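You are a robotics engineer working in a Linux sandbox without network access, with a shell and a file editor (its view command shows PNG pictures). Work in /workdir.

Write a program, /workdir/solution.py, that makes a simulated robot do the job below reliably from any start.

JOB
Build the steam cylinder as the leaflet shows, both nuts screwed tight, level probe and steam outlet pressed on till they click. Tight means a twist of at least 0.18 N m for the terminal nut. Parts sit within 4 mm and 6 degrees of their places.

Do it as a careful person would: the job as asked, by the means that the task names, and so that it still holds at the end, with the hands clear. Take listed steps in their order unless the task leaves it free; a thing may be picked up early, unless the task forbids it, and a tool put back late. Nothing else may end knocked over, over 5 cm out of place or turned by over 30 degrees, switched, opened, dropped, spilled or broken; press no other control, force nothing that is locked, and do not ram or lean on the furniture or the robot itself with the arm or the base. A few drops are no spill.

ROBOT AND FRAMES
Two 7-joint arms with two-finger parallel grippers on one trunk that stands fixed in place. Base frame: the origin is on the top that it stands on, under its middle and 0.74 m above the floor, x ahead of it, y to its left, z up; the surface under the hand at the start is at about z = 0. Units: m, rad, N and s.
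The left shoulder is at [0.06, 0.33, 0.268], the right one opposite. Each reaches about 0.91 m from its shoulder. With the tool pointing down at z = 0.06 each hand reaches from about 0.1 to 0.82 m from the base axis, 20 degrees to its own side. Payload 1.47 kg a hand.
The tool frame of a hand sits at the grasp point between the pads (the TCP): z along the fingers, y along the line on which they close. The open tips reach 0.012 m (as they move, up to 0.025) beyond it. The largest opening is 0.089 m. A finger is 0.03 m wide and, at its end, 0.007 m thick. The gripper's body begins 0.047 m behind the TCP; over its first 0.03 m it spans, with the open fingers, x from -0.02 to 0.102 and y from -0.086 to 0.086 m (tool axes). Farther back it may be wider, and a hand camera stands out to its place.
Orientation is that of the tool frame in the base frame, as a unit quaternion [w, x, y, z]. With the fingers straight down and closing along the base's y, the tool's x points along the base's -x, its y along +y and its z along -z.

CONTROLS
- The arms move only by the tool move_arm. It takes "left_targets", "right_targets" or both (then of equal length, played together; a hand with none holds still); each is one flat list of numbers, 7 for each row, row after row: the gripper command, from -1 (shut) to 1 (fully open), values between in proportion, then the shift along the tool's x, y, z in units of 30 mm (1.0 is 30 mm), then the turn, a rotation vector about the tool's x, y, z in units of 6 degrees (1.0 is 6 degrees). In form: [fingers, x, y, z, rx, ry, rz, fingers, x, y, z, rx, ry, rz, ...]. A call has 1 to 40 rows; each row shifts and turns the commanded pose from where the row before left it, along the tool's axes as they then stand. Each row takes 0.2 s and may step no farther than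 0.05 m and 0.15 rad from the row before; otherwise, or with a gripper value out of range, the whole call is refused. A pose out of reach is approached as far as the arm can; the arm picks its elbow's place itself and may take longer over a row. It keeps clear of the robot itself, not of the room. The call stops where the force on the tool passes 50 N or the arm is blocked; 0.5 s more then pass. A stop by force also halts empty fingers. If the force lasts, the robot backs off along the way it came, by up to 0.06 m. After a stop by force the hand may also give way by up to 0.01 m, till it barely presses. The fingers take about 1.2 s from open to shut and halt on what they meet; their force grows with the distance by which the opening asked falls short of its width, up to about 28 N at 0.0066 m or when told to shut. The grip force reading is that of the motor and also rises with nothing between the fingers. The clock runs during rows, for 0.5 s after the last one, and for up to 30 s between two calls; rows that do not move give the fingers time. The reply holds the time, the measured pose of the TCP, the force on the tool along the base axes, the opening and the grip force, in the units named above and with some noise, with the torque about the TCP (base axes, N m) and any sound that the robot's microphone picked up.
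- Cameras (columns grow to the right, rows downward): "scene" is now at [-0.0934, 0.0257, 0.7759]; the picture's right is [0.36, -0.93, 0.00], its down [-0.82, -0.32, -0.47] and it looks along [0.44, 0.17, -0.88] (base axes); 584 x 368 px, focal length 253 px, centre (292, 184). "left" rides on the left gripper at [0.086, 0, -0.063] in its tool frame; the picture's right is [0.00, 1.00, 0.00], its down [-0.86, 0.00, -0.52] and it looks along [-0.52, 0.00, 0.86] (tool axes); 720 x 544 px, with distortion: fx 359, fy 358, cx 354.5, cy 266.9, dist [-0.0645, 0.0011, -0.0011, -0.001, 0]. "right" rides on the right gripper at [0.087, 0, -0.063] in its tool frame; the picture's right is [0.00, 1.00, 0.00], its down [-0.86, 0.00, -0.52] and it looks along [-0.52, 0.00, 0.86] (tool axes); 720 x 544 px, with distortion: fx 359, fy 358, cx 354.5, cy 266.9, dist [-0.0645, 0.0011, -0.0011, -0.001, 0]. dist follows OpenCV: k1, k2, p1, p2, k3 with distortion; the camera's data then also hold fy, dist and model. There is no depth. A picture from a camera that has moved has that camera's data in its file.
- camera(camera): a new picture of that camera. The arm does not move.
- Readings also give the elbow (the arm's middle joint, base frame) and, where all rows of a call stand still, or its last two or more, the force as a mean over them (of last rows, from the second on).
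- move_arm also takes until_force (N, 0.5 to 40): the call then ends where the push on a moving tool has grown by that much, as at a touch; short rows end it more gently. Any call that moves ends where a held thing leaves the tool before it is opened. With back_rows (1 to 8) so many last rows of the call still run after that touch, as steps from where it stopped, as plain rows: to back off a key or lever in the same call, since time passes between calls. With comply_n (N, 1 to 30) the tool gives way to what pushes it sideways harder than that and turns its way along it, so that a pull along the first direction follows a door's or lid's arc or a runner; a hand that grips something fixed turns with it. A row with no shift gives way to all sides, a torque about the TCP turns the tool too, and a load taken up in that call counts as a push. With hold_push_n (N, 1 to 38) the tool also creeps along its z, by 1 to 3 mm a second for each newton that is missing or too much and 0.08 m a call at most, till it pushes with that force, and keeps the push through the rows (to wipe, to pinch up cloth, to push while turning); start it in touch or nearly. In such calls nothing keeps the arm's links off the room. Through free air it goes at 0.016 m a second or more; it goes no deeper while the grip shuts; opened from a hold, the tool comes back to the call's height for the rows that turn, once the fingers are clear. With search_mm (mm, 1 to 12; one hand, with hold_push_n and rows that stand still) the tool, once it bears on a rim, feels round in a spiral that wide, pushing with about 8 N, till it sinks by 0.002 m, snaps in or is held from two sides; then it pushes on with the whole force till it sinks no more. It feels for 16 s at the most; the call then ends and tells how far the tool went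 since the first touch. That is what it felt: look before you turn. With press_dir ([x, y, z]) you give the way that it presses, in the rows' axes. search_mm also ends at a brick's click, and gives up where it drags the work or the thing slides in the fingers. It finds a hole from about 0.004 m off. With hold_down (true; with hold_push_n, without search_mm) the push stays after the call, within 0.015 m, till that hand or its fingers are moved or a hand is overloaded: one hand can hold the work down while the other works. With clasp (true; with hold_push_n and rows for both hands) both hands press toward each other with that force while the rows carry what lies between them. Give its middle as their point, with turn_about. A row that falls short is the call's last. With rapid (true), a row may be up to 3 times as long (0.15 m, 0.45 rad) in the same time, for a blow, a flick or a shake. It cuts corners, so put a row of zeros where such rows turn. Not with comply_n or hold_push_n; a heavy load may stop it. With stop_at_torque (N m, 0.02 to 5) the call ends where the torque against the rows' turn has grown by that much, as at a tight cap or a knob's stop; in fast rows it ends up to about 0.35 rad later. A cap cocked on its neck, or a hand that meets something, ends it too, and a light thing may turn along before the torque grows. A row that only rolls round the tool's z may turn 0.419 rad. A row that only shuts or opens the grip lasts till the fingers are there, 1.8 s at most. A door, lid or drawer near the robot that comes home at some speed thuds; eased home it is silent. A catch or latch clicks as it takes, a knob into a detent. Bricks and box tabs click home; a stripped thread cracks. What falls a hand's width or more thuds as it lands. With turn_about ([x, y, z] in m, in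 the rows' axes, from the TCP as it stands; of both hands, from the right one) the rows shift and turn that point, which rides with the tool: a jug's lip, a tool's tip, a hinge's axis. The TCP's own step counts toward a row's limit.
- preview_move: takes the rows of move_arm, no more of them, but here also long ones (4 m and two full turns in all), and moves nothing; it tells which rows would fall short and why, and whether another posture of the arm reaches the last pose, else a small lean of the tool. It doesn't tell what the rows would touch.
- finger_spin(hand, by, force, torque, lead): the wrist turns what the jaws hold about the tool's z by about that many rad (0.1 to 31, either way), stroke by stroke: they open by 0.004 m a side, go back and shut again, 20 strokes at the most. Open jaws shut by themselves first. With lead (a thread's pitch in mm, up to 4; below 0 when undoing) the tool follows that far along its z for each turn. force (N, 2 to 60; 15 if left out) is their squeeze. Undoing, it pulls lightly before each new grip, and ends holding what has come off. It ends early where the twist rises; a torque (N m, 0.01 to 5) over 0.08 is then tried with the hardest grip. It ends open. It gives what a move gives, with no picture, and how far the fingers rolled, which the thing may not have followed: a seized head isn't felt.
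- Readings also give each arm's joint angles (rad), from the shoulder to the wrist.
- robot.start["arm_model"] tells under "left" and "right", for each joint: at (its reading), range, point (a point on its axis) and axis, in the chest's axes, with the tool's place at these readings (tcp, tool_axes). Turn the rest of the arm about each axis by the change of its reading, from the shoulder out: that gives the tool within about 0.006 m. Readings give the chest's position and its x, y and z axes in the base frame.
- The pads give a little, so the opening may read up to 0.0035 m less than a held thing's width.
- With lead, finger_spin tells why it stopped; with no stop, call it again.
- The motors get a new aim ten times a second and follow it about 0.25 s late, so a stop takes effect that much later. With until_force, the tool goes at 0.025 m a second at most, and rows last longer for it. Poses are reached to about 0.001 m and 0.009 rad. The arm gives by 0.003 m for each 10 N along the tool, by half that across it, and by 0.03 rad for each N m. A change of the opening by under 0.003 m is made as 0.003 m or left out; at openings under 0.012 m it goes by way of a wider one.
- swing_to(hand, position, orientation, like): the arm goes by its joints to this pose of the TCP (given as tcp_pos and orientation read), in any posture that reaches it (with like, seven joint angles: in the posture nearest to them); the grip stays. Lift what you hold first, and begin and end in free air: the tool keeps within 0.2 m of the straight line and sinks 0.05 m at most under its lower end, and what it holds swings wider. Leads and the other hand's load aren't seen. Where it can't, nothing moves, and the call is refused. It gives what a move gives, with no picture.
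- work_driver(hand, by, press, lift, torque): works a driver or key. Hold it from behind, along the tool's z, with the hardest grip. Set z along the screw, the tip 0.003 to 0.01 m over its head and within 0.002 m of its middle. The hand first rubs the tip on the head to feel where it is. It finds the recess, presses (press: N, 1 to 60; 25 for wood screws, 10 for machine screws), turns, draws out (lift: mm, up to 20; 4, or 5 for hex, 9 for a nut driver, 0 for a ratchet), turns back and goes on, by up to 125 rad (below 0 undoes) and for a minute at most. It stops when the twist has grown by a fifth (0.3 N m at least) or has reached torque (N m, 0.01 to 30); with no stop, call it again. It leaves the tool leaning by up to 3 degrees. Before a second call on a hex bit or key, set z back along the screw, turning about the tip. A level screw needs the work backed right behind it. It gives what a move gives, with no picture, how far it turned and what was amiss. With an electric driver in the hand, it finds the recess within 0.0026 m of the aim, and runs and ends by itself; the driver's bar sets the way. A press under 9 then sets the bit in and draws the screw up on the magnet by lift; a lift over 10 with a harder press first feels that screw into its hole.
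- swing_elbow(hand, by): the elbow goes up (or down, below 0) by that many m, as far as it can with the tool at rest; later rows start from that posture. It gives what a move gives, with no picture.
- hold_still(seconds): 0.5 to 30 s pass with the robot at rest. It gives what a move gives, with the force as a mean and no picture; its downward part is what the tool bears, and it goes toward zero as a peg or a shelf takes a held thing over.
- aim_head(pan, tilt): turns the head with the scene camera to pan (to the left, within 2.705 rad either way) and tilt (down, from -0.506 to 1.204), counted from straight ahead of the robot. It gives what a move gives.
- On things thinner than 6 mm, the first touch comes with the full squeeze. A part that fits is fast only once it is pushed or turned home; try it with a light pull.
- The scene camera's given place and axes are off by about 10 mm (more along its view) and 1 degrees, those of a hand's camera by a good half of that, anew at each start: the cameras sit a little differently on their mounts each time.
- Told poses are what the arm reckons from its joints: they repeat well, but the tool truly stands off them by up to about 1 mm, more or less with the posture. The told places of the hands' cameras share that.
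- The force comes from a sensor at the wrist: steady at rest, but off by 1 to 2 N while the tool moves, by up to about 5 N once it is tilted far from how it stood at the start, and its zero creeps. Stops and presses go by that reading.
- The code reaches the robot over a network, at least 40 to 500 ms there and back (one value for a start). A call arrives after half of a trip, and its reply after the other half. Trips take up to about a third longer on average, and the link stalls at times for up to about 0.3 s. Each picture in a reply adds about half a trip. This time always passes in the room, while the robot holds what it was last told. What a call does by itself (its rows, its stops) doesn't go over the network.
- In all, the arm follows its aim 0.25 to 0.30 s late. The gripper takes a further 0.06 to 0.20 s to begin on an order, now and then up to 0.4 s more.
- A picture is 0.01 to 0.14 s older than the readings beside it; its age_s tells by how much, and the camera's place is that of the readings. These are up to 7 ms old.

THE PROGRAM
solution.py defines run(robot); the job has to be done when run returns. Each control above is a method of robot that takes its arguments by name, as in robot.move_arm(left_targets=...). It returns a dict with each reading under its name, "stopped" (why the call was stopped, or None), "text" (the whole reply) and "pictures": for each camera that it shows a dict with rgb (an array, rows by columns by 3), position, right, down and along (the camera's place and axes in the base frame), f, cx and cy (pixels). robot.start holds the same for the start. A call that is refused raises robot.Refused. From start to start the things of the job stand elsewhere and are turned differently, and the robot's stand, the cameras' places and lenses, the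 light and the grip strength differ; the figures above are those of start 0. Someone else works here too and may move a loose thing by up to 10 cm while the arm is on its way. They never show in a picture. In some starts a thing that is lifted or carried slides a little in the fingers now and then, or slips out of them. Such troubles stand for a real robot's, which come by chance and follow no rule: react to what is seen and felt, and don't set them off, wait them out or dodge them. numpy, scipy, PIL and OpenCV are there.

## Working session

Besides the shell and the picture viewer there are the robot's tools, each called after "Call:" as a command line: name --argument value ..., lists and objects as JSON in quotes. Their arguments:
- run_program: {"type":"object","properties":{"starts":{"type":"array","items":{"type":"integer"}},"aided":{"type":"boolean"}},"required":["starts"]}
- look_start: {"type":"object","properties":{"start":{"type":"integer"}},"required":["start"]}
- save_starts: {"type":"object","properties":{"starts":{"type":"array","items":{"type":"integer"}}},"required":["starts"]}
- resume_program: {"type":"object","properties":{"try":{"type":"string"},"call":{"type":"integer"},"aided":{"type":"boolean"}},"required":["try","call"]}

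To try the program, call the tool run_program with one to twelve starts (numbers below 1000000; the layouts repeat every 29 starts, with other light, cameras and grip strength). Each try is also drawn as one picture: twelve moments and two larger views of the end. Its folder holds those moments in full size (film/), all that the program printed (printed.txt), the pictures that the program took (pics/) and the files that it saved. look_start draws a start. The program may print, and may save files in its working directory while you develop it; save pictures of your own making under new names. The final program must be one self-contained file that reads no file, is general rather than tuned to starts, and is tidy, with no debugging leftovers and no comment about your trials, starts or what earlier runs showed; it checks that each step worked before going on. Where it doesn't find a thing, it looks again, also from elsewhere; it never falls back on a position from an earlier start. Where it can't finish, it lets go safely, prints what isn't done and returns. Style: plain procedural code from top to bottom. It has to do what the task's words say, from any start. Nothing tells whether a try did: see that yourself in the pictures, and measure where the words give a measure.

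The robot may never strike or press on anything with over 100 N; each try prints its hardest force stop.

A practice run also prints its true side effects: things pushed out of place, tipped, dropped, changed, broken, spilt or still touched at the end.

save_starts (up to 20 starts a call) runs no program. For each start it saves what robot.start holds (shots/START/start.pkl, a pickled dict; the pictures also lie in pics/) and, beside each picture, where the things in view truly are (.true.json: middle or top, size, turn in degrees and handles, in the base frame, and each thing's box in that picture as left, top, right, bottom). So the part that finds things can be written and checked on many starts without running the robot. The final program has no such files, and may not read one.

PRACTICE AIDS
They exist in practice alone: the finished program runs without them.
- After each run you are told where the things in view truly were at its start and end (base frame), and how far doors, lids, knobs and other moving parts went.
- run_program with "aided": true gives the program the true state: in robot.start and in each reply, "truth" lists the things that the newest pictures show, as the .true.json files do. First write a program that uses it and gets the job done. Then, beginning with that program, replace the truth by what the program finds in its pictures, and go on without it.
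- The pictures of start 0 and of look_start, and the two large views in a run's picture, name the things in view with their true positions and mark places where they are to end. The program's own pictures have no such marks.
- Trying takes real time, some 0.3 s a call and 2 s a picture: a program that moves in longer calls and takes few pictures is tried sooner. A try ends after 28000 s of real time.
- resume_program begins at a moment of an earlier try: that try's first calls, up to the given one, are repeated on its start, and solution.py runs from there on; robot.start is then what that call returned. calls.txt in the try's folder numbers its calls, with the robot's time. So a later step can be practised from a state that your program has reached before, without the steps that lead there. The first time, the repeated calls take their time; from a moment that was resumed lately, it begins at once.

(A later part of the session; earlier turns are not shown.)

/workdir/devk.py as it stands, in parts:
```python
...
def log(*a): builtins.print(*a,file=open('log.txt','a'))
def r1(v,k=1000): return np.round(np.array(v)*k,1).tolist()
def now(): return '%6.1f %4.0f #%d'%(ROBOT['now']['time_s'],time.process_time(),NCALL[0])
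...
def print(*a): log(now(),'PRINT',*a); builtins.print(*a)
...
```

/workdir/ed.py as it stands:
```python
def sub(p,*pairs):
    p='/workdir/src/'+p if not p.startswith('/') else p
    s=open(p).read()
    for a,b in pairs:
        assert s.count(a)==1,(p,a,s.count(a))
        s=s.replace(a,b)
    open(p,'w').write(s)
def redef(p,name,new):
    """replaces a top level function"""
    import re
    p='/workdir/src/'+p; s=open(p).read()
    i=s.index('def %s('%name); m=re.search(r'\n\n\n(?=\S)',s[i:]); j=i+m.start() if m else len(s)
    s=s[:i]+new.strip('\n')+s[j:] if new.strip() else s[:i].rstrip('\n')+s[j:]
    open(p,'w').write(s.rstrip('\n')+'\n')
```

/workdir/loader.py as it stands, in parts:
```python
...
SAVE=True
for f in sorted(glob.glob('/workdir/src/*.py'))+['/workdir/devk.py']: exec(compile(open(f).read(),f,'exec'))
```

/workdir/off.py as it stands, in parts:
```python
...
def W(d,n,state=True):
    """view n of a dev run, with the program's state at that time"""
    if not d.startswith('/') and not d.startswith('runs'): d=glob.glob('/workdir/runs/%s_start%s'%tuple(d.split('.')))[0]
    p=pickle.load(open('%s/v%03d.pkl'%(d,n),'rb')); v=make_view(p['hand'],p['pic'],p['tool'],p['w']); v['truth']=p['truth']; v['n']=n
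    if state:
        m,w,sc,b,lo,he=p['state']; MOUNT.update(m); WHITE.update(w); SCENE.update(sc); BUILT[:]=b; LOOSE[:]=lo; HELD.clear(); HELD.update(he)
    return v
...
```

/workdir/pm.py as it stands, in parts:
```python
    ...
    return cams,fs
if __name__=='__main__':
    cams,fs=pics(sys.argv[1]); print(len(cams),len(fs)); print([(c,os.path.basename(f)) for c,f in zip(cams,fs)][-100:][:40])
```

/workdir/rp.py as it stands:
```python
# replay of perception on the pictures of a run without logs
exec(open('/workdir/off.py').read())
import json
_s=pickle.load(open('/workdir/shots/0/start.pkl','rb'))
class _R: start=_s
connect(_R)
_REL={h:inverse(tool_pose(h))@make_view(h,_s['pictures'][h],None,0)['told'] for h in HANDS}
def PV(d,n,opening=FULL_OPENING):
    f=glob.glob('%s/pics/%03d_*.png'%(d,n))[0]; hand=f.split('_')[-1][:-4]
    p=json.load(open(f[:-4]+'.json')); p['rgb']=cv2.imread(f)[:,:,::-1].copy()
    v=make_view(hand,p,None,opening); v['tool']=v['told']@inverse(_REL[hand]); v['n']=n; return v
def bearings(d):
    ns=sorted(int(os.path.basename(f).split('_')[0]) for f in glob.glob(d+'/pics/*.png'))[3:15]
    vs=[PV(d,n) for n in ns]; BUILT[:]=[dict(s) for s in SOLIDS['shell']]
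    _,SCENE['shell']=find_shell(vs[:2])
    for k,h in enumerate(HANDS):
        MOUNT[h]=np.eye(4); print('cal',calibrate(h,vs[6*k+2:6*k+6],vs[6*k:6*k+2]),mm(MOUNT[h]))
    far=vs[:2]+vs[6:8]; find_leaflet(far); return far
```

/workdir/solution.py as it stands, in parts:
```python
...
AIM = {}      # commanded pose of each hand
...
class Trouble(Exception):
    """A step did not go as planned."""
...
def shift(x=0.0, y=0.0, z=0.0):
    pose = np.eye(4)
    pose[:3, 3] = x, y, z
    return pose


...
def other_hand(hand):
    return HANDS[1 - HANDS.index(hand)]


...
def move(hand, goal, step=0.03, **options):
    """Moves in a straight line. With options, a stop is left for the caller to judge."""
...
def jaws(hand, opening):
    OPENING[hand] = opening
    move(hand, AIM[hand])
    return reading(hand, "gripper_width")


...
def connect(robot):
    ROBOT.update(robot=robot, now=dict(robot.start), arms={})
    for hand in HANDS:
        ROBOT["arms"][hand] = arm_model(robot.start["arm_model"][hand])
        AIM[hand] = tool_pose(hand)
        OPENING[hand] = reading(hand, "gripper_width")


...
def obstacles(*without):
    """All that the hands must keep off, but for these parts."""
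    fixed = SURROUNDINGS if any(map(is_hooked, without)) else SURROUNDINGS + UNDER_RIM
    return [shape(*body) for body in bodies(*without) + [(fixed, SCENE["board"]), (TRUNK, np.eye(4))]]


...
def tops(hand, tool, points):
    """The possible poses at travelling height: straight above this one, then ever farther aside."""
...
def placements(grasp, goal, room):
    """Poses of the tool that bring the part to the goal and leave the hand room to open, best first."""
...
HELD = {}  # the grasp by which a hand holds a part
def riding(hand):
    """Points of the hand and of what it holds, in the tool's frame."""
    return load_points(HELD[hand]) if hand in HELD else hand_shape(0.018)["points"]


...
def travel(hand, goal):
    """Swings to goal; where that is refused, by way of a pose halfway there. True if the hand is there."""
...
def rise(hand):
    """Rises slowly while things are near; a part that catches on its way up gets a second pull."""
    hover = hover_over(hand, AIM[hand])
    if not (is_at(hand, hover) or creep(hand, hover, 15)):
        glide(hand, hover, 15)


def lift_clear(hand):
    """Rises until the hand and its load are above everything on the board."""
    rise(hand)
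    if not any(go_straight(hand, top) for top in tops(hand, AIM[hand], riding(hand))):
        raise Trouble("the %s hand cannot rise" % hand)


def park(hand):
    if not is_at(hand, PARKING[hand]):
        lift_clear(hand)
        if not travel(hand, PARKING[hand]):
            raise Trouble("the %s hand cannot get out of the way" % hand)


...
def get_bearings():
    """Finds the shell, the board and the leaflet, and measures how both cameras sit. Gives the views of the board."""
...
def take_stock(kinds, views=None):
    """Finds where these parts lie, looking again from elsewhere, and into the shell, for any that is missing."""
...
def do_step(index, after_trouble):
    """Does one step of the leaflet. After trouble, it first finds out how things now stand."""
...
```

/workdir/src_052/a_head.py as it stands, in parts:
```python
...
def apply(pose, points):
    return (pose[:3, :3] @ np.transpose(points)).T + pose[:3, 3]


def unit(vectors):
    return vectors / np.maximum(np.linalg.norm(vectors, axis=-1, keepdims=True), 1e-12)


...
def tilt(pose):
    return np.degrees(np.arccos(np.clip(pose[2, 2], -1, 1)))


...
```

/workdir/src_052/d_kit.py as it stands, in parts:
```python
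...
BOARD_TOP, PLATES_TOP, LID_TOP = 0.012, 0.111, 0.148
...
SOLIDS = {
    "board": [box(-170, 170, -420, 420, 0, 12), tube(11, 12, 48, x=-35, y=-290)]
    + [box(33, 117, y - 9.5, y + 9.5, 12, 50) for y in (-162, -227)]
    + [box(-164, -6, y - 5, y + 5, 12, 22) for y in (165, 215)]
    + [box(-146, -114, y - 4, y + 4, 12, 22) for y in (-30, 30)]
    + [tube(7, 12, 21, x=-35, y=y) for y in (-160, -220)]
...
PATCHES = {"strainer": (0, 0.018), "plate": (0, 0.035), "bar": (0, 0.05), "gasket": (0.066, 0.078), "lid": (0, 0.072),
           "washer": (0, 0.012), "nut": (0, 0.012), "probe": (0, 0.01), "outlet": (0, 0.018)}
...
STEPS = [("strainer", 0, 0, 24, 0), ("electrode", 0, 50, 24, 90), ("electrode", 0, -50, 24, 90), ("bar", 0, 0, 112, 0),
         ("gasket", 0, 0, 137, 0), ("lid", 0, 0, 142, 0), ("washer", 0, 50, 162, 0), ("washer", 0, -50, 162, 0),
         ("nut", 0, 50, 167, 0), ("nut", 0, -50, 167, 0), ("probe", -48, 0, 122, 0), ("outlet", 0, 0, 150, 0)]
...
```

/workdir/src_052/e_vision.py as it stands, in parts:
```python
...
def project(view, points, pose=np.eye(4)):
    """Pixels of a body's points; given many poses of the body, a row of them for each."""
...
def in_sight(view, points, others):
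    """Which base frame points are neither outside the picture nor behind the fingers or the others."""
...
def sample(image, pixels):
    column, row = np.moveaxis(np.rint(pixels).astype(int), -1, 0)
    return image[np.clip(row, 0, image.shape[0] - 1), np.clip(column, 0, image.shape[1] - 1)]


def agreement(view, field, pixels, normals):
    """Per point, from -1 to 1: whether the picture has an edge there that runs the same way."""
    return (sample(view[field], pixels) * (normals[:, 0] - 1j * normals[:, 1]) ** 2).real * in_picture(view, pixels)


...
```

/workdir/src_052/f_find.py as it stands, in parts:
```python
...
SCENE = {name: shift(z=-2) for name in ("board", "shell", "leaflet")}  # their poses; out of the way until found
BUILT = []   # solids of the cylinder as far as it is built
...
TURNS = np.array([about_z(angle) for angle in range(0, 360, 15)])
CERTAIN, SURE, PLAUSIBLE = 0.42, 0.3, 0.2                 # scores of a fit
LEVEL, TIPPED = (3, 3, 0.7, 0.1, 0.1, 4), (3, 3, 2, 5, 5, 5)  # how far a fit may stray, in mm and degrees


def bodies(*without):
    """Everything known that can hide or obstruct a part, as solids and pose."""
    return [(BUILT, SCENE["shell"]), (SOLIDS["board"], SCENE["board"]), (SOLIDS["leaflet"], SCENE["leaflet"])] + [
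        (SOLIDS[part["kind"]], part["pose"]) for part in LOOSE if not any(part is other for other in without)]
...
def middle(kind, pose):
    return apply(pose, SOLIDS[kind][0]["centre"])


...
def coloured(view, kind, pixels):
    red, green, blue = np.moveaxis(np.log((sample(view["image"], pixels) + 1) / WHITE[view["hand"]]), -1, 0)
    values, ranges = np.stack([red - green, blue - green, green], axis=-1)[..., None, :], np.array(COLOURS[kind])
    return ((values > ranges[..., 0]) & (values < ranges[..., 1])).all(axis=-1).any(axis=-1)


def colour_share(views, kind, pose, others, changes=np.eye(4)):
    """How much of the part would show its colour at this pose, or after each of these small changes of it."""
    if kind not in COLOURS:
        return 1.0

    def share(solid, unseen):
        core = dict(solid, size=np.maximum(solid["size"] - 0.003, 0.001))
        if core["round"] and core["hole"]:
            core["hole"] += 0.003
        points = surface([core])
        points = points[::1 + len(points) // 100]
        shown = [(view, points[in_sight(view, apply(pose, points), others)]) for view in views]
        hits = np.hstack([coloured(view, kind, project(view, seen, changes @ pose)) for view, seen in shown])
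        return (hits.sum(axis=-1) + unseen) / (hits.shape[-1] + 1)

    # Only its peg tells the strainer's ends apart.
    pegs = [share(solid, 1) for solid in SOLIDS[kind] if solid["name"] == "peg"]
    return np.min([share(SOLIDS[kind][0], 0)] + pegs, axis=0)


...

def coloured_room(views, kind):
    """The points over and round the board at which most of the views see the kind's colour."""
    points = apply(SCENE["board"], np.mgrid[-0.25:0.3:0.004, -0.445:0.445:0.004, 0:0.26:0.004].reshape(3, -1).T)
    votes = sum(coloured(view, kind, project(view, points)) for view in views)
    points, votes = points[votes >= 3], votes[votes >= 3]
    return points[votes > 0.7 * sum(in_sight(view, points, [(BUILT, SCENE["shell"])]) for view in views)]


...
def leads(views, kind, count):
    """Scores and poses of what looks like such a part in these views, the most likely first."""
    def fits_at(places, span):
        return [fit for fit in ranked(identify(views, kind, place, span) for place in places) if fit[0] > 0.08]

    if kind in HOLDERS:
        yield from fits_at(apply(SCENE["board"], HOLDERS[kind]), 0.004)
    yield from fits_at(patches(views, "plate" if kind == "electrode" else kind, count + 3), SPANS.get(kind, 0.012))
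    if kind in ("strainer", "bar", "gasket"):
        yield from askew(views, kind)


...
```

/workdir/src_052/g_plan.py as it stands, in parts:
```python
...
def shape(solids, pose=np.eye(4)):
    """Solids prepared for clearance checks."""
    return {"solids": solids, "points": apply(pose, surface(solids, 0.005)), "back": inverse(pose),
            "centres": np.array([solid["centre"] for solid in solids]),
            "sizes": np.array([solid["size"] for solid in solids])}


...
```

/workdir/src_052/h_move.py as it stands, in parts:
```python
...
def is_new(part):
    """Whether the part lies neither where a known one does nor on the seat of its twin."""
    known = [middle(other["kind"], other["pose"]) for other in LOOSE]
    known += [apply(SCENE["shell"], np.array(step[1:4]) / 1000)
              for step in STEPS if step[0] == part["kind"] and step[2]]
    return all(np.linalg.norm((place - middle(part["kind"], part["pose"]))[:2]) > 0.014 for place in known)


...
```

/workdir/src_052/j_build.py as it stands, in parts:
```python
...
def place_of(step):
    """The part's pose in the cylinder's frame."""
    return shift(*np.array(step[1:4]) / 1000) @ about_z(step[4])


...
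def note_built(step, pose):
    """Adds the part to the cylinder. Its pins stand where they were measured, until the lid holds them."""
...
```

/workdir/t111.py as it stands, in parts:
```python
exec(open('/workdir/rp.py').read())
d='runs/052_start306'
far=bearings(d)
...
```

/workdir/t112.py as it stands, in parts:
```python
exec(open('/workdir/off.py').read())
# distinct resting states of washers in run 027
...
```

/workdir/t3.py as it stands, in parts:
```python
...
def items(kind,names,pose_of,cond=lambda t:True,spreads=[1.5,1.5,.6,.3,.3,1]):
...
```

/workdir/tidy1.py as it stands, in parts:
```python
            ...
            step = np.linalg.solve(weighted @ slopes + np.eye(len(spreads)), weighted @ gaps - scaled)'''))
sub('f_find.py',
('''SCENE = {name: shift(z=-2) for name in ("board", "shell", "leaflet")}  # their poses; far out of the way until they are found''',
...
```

```bash
cd /workdir; cat > t113.py <<'E'
exec(open('/workdir/rp.py').read())
patches_old=patches
def patches_new(views, kind, count, ratio=.7, h=.005, dbg=None):
    cell = 0.0025
    x, y = np.meshgrid(np.arange(-0.33, 0.385, cell), np.arange(-0.445, 0.445, cell))
    points = apply(SCENE["board"], np.c_[x.ravel(), y.ravel(), np.full(x.size, 0.024)])
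    if kind=='washer': points[:,2]=h+BOARD_TOP*((abs(x)<.17)&(abs(y)<.42)).ravel()
    points[np.linalg.norm(points[:, :2] - SCENE["shell"][:2, 3], axis=1) < 0.078, 2] = LID_TOP + 0.007
    for view in views:
        view.setdefault("ground2", in_sight(view, points, [(SOLIDS["shell"], SCENE["shell"])]))
    def hits(view):
        pixels=project(view,points)
        green=view["lens"]["rgb"][...,1]
        return coloured(view,kind,pixels)&view['ground2']&sample(green<ratio*cv2.medianBlur(np.ascontiguousarray(green),91),pixels)
    votes = sum(map(hits,views)) / (sum(view["ground2"] for view in views) + 0.3)
    inner, outer = PATCHES[kind]
    steps = np.arange(-int(1.6 * outer / cell), int(1.6 * outer / cell) + 1) * cell
    radius = np.hypot(steps, steps[:, None])
    inside, around = (radius >= inner) & (radius <= outer), radius > 1.3 * outer
    strength = cv2.filter2D(votes.reshape(x.shape), -1, inside / inside.sum() - 0.7 * around / around.sum()).ravel()
    if dbg is not None: dbg.append(votes.reshape(x.shape))
    found = []
    while len(found) < count and strength.max() > 0.06:
        found.append(np.r_[points[np.argmax(strength)],strength.max()])
        strength[np.linalg.norm(points - found[-1][:3], axis=1) < 2 * outer] = 0
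    return found
if __name__=='__main__':
  d='runs/052_start306'
  far=bearings(d)
  for s in STEPS[:7]: note_built(s,SCENE['shell']@place_of(s))
  dbg=[]
  for ns in ((446,448,452,454),(467,469,472,474,478,482,485,488),(493,495,498,500,506,509,512,518)):
    ov=[PV(d,n) for n in ns]
    print(ns,[(p*[1000,1000,1000,100]).round().astype(int).tolist() for p in patches_new(ov,'washer',6,dbg=dbg)])
  cv2.imwrite('v1.png',cv2.resize(np.hstack(dbg)*255,None,fx=2,fy=2,interpolation=cv2.INTER_NEAREST))
E
python3 t113.py
```

```text
cal 0.6494373074645429 [0.2 1.8 2. ]
cal 0.6643687852331296 [ 0.5  1.8 -8. ]
(446, 448, 452, 454) [[359, 178, 155, 73], [544, 211, 5, 69], [541, 276, 5, 66], [541, 241, 5, 66], [541, 336, 5, 63], [541, 366, 5, 61]]
(467, 469, 472, 474, 478, 482, 485, 488) [[356, 178, 155, 72], [544, 213, 5, 66], [544, 248, 5, 66], [486, 86, 17, 66], [541, 276, 5, 64], [541, 301, 5, 61]]
(493, 495, 498, 500, 506, 509, 512, 518) [[356, 178, 155, 73], [541, 238, 5, 70], [541, 263, 5, 68], [541, 313, 5, 68], [541, 356, 5, 67], [541, 288, 5, 67]][ WARN:0@5.632] global loadsave.cpp:1063 imwrite_ Unsupported depth image for selected encoder is fallbacked to CV_8U.
```

View /workdir/v1.png

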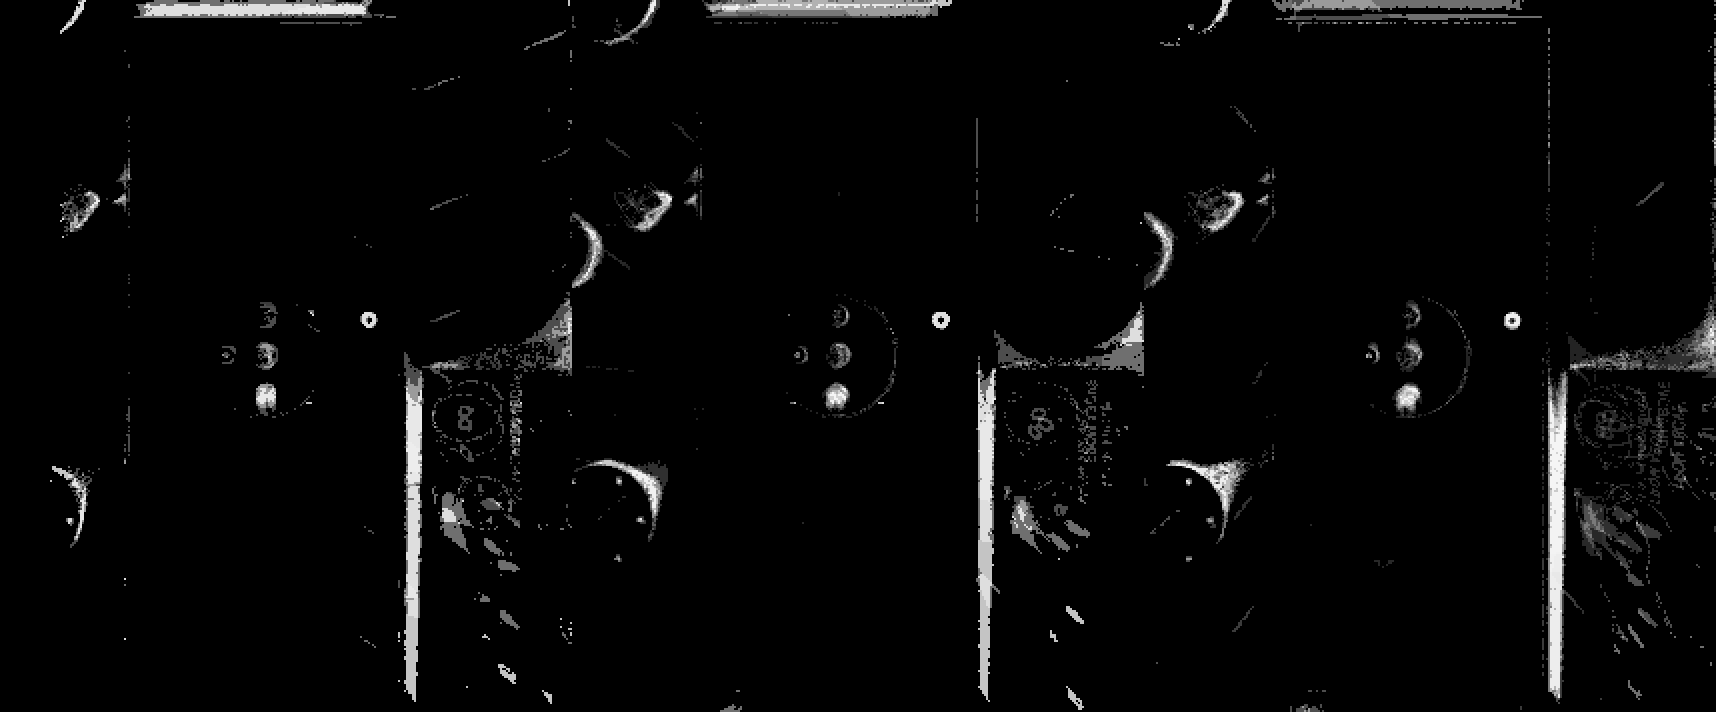

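```bash
cd /workdir; cat > t114.py <<'E'
exec(open('/workdir/rp.py').read())
def ground_points(height, cell=.0025):
    x, y = np.meshgrid(np.arange(-0.33, 0.385, cell), np.arange(-0.445, 0.445, cell))
    points = apply(SCENE["board"], np.c_[x.ravel(), y.ravel(), height+BOARD_TOP*((abs(x)<.17)&(abs(y)<.42)).ravel()])
    points[np.linalg.norm(points[:, :2] - SCENE["shell"][:2, 3], axis=1) < 0.078, 2] = LID_TOP + height
    return points,x.shape
def dark_spots(views,count,dbg=None):
    cell=.0025
    points,shp=ground_points(.004)
    total=0; n=0.3
    for v in views:
        seen=in_sight(v,points,[(SOLIDS["shell"], SCENE["shell"])])
        px=project(v,points)
        shade=np.log(sample(v['image'],px).mean(axis=1)+1).reshape(shp).astype(np.float32)
        steps=np.arange(-8,9); r=np.hypot(steps,steps[:,None])*cell; ang=np.arctan2(steps,steps[:,None])
        inside=(r<.0105)&(r>.004); i=cv2.filter2D(shade,-1,inside/inside.sum())
        sect=[]
        for a in np.arange(8)*np.pi/4:
            m=(r>.0145)&(r<.02)&(np.cos(ang-a)>np.cos(np.pi/8)); sect.append(cv2.filter2D(shade,-1,m/m.sum()))
        c=np.sort(sect,axis=0)[2]-i
        col=cv2.filter2D(coloured(v,'washer',px).reshape(shp).astype(np.float32),-1,inside/inside.sum())
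        total=total+(np.clip(c,0,.5)*2*col).ravel()*seen; n=n+seen
    strength=total/n
    if dbg is not None: dbg.append(strength.reshape(shp).copy())
    found=[]
    while len(found) < count and strength.max() > 0.06:
        found.append(np.r_[points[np.argmax(strength)],strength.max()])
        strength[np.linalg.norm(points - found[-1][:3], axis=1) < .024] = 0
    return found
def rings(views,count,dbg=None):
    points,shp=ground_points(.0047,.002)
    angs=np.radians(np.arange(0,360,22.5)); 
    total=np.zeros((len(angs),len(points))); n=.3
    for v in views:
        seen=in_sight(v,points,[(SOLIDS["shell"], SCENE["shell"])]); P=points[seen]; n=n+seen
        for k,a in enumerate(angs):
            o=.012*np.array([np.cos(a),np.sin(a),0]); t=1e-4*np.array([-np.sin(a),np.cos(a),0])
            px=project(v,P+o); al=unit(project(v,P+o+t)-px)
            total[k,seen]+=agreement(v,'soft',px,np.c_[-al[:,1],al[:,0]])
    m=total/n; strength=m.mean(0)
    if dbg is not None: dbg.append(strength.reshape(shp).copy())
    found=[]
    while len(found) < count and strength.max() > 0.06:
        found.append(np.r_[points[np.argmax(strength)],strength.max()])
        strength[np.linalg.norm(points - found[-1][:3], axis=1) < .024] = 0
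    return found
if __name__=='__main__':
  d='runs/052_start306'
  far=bearings(d)
  for s in STEPS[:7]: note_built(s,SCENE['shell']@place_of(s))
  for f in (dark_spots,rings):
   for ns in ((446,448,452,454),(467,469,472,474,478,482,485,488),(493,495,498,500,506,509,512,518)):
    ov=[PV(d,n) for n in ns]; t=time.time()
    print(f.__name__,[(p*[1000,1000,1000,100]).round().astype(int).tolist() for p in f(ov,6)],round(time.time()-t,1))
E
python3 t114.py
```

```text
cal 0.6494373074645429 [0.2 1.8 2. ]
cal 0.6643687852331296 [ 0.5  1.8 -8. ]
dark_spots [[356, 178, 152, 77], [486, 86, 16, 70], [541, 273, 4, 49], [541, 246, 4, 47], [541, 206, 4, 46], [139, -62, 4, 45]] 0.3
dark_spots [[486, 86, 16, 82], [359, 178, 152, 76], [541, 231, 4, 47], [136, -62, 4, 44], [541, 273, 4, 44], [541, 321, 4, 41]] 0.6
dark_spots [[356, 178, 152, 81], [486, 86, 16, 80], [134, -59, 4, 47], [101, 273, 4, 38], [51, -19, 4, 34], [361, 126, 152, 33]] 0.6
rings [[484, 84, 17, 77], [294, 22, 17, 64], [296, -224, 17, 59], [324, -90, 17, 56], [324, -30, 17, 53], [310, 130, 153, 51]] 0.8
rings [[484, 86, 17, 74], [292, 20, 17, 64], [322, -90, 17, 62], [322, -30, 17, 57], [310, 128, 153, 52], [294, -228, 17, 48]] 1.2
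rings [[484, 86, 17, 80], [292, 20, 17, 63], [322, -90, 17, 59], [322, -30, 17, 57], [308, 128, 153, 49], [294, -222, 17, 44]] 1.5
```

```bash
cd /workdir; python3 - <<'E'
from ed import sub, redef
redef('f_find.py','patches','''
def ground(table_level, board_level, lid_level):
    """The search grid's points at these heights over the table, the board and the cylinder."""
    on_board = (abs(GRID) < SOLIDS["board"][0]["size"][:2]).all(axis=-1)
    points = apply(SCENE["board"], np.dstack([GRID, np.where(on_board, board_level, table_level)]).reshape(-1, 3))
    points[np.linalg.norm(points[:, :2] - SCENE["shell"][:2, 3], axis=1) < 0.078, 2] = lid_level
    return points


def mean_round(values, inner, outer, way=(0, 0)):
    """For each point of the grid the mean of the values in a ring round it, or in its part that lies this way."""
    steps = np.arange(-int(outer / CELL), int(outer / CELL) + 1) * CELL
    radius, ahead = np.hypot(steps, steps[:, None]), way[0] * steps + way[1] * steps[:, None]
    ring = (radius >= inner) & (radius <= outer) & (ahead >= 0.9 * radius * np.linalg.norm(way))
    return cv2.filter2D(values.reshape(GRID.shape[:2]).astype(float), -1, ring / ring.sum()).ravel()


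def peaks(points, strength, count, apart):
    """The strongest points, no two of them nearer than apart."""
    found = []
    while len(found) < count and strength.max() > 0.06:
        found.append(points[np.argmax(strength)])
        strength = np.where(np.linalg.norm(points - found[-1], axis=1) < apart, 0, strength)
    return found


def patches(views, kind, count):
    """The places on and round the board, and on the cylinder, where the kind's colour is thickest."""
    points, (inner, outer) = ground(0.024, 0.024, LID_TOP + 0.007), PATCHES[kind]
    for view in views:
        view.setdefault("ground", in_sight(view, points, [(SOLIDS["shell"], SCENE["shell"])]))
    votes = (sum(coloured(view, kind, project(view, points)) & view["ground"] for view in views)
             / (sum(view["ground"] for view in views) + 0.3))
    strength = mean_round(votes, inner, outer) - 0.7 * mean_round(votes, 1.3 * outer, 1.8 * outer)
    return peaks(points, strength, count, 2 * outer)


def dark_spots(views, count):
    """The places where something like a washer is darker than what is round it; the table has much the same colour."""
    points, total, seen = ground(0.004, BOARD_TOP + 0.004, LID_TOP + 0.004), 0, 0.3
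    for view in views:
        pixels, shown = project(view, points), in_sight(view, points, [(SOLIDS["shell"], SCENE["shell"])])
        light = np.log(sample(view["image"], pixels).mean(axis=1) + 1)
        sides = np.sort([mean_round(light, 0.0145, 0.02, way) for way in TURNS[::3, :2, 0]], axis=0)
        contrast = np.clip(2 * (sides[2] - mean_round(light, 0.004, 0.0105)), 0, 1)
        total = total + shown * contrast * mean_round(coloured(view, "washer", pixels), 0.004, 0.0105)
        seen = seen + shown
    return peaks(points, total / seen, count, 0.024)
''')
sub('f_find.py',('''LEVEL, TIPPED = (3, 3, 0.7, 0.1, 0.1, 4), (3, 3, 2, 5, 5, 5)  # how far a fit may stray, in mm and degrees
''','''LEVEL, TIPPED = (3, 3, 0.7, 0.1, 0.1, 4), (3, 3, 2, 5, 5, 5)  # how far a fit may stray, in mm and degrees

# The places that are searched, in the board's frame.
CELL = 0.0025
GRID = np.dstack(np.meshgrid(np.arange(-0.33, 0.385, CELL), np.arange(-0.445, 0.445, CELL)))
'''),('''    yield from fits_at(patches(views, "plate"''','''    if kind == "washer":
        yield from fits_at(dark_spots(views, count + 5), 0.012)
    yield from fits_at(patches(views, "plate"'''))
E
cat > t115.py <<'E'
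exec(open('/workdir/rp.py').read())
d='runs/052_start306'
far=bearings(d)
for s in STEPS[:7]: note_built(s,SCENE['shell']@place_of(s))
for ns in ((446,448,452,454),(467,469,472,474,478,482,485,488),(493,495,498,500,506,509,512,518)):
    ov=[PV(d,n) for n in ns]
    print(ns,[(p*1000).round().astype(int).tolist() for p in dark_spots(ov,6)])
    for s,p in leads(ov,'washer',1): print('lead %.2f'%s,(middle('washer',p)*1000).round(1),round(tilt(p)),is_new(dict(kind='washer',pose=p)))
E
python3 t115.py
```

```text
cal 0.6494373074645429 [0.2 1.8 2. ]
cal 0.6643687852331296 [ 0.5  1.8 -8. ]
(446, 448, 452, 454) [[356, 178, 152], [486, 86, 16], [541, 271, 4], [541, 246, 4], [541, 206, 4], [541, 308, 4]]
lead 0.58 [486.7  84.9  14.4] 0 True
lead 0.21 [357.  178.1 151.5] 0 False
lead 0.21 [357.8 178.7 151.3] 0 False
(467, 469, 472, 474, 478, 482, 485, 488) [[486, 86, 16], [359, 178, 152], [541, 231, 4], [136, -62, 4], [541, 286, 4], [541, 256, 4]]
lead 0.59 [486.2  84.8  14.3] 0 True
lead 0.19 [362.5 179.5 150.9] 0 False
lead 0.19 [141.1 -70.8  12. ] 90 True
lead 0.59 [486.2  84.8  14.4] 0 True
lead 0.21 [492.8 584.3  12. ] 90 True
lead 0.18 [358.6 179.  149.8] 0 False
lead 0.14 [562.3 304.    2.5] 0 True
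(493, 495, 498, 500, 506, 509, 512, 518) [[356, 178, 152], [486, 86, 16], [131, -57, 4], [101, 273, 4], [51, -19, 4], [111, -37, 4]]
lead 0.59 [484.8  85.8  14.5] 0 True
lead 0.27 [354.1 178.6 150.1] 0 False
lead 0.15 [122.6 -60.7  12.2] 90 True
lead 0.11 [107.3 -40.    2.3] 0 True
lead 0.24 [354.1 178.4 150.1] 0 False
```

```bash
cd /workdir; cat > devinj3.py <<'E'
# practice only: drops the small parts on their way to the lid
RNG=np.random.default_rng()
INJ={'left':0}
COUNTS={'washer':3,'nut':1,'probe':1,'outlet':1}
present0=present
def present(hand,goal,height):
    g=HELD[hand]
    if INJ['left'] and goal['pose'][2,3]>.1:
        INJ['left']-=1; INJ['tries']=0
        tool=next(placements(dict(g,grip=g['planned']),goal,obstacles())); top=next(tops(hand,tool,riding(hand))); park(other_hand(hand))
        u=RNG.random()
        if u<.15:
            low=AIM[hand]; rise(hand)
        else:
            lift_clear(hand)
            if u<.55: d=(AIM[hand]-top)[:2,3]*RNG.uniform(.2,.9)+RNG.normal(0,.02,2)
            elif u<.7 and g['kind']=='washer': d=apply(SCENE['board'],[RNG.choice([-1,1])*RNG.uniform(.17,.22),RNG.uniform(-.3,-.03),0])[:2]-top[:2,3]
            else: d=RNG.normal(0,.02,2)
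            travel(hand,shift(*d)@top) or travel(hand,top)
            if u>.85: move(hand,shift(z=RNG.uniform(0,.8)*(tool[2,3]+height-top[2,3]))@AIM[hand])
        log(now(),'  INJECT',g['kind'],r1(middle(g['kind'],AIM[hand]@g['grip'])-SCENE['shell'][:3,3]))
        jaws(hand,g['width']+.006); jaws(hand,0); raise Trouble('injected')
    return present0(hand,goal,height)
def run(robot):
    connect(robot)
    take_stock([s[0] for s in STEPS],get_bearings())
    for i,step in enumerate(STEPS):
        INJ.update(left=COUNTS.get(step[0],0),tries=0); k=0
        while INJ['tries']<3:
            INJ['tries']+=1
            try: do_step(i,k>0); log(now(),'RESULT',step[0],'ok',k); break
            except Trouble as t: log(now(),'PRINT',t); k+=1
            except Exception: log(traceback.format_exc()); return
        else:
            log(now(),'RESULT',step[0],'FAILED',[(t['centre'],t['tilt'],t['yaw']) for t in TRUTH['last'] if step[0] in t['name']]); return
E
cat > t116.py <<'E'
# old against new patches on the first overviews of past runs
exec(open('/workdir/off.py').read())
src=open('/workdir/src_052/f_find.py').read(); i=src.index('def patches'); exec(src[i:src.index('def coloured_room')].replace('def patches','def patches_old'))
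import collections; R=collections.defaultdict(list)
for d in sorted(glob.glob('runs/041_*')+glob.glob('runs/051_*')+glob.glob('runs/037_*')):
    W(d,13); vs=[W(d,n,False) for n in (1,2,7,8)]; truth=[t for v in vs for t in v['truth']]; BUILT[:]=SOLIDS['shell']
    for kind in ('strainer','bar','gasket','lid','nut','probe','outlet','washer'):
        ts={tuple(np.round(t['centre'],2)):t for t in truth if kind in t['name']}.values()
        for name,f in (('old',lambda:patches_old(vs,kind,8)),('new',lambda:dark_spots(vs,8) if kind=='washer' else patches(vs,kind,8))):
            ps=np.array(f())
            for t in ts:
                e=np.linalg.norm(ps[:,:2]-t['centre'][:2],axis=1); ok=np.flatnonzero(e<.025); R[kind,name].append(ok[0] if len(ok) else 9)
for k,v in R.items(): print(k,np.bincount(v,minlength=10))
E
python3 t116.py; sed "s#'/workdir/devk.py'#'/workdir/devk.py','/workdir/devinj3.py'#" loader.py > solution.py; cat solution.py
```

```text
import glob
SAVE=True
for f in sorted(glob.glob('/workdir/src/*.py'))+['/workdir/devk.py','/workdir/devinj3.py']: exec(compile(open(f).read(),f,'exec'))
Traceback (most recent call last):
  File "/workdir/t116.py", line 12, in <module>
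    e=np.linalg.norm(ps[:,:2]-t['centre'][:2],axis=1); ok=np.flatnonzero(e<.025); R[kind,name].append(ok[0] if len(ok) else 9)
                     ~~^^^^^^
IndexError: too many indices for array: array is 1-dimensional, but 2 were indexed
```

```bash
cd /workdir; sed -i 's/ps=np.array(f())/ps=np.array(f()).reshape(-1,3)/' t116.py; python3 t116.py
```

```text
('strainer', 'old') [30  2  0  0  0  0  0  0  0  0]
('strainer', 'new') [30  2  0  0  0  0  0  0  0  0]
('bar', 'old') [31  0  0  0  0  0  0  0  0  1]
('bar', 'new') [31  0  0  0  0  0  0  0  0  1]
('gasket', 'old') [31  0  0  0  0  0  0  0  0  1]
('gasket', 'new') [31  0  0  0  0  0  0  0  0  1]
('lid', 'old') [32  0  0  0  0  0  0  0  0  0]
('lid', 'new') [32  0  0  0  0  0  0  0  0  0]
('nut', 'old') [31 17 16  0  0  0  0  0  0  0]
('nut', 'new') [31 17 16  0  0  0  0  0  0  0]
('probe', 'old') [31  0  0  1  0  0  0  0  0  0]
('probe', 'new') [31  0  0  1  0  0  0  0  0  0]
('outlet', 'old') [32  0  0  0  0  0  0  0  0  0]
('outlet', 'new') [32  0  0  0  0  0  0  0  0  0]
('washer', 'old') [29 27  6  0  1  1  0  0  0  0]
('washer', 'new') [29 32  3  0  0  0  0  0  0  0]
```

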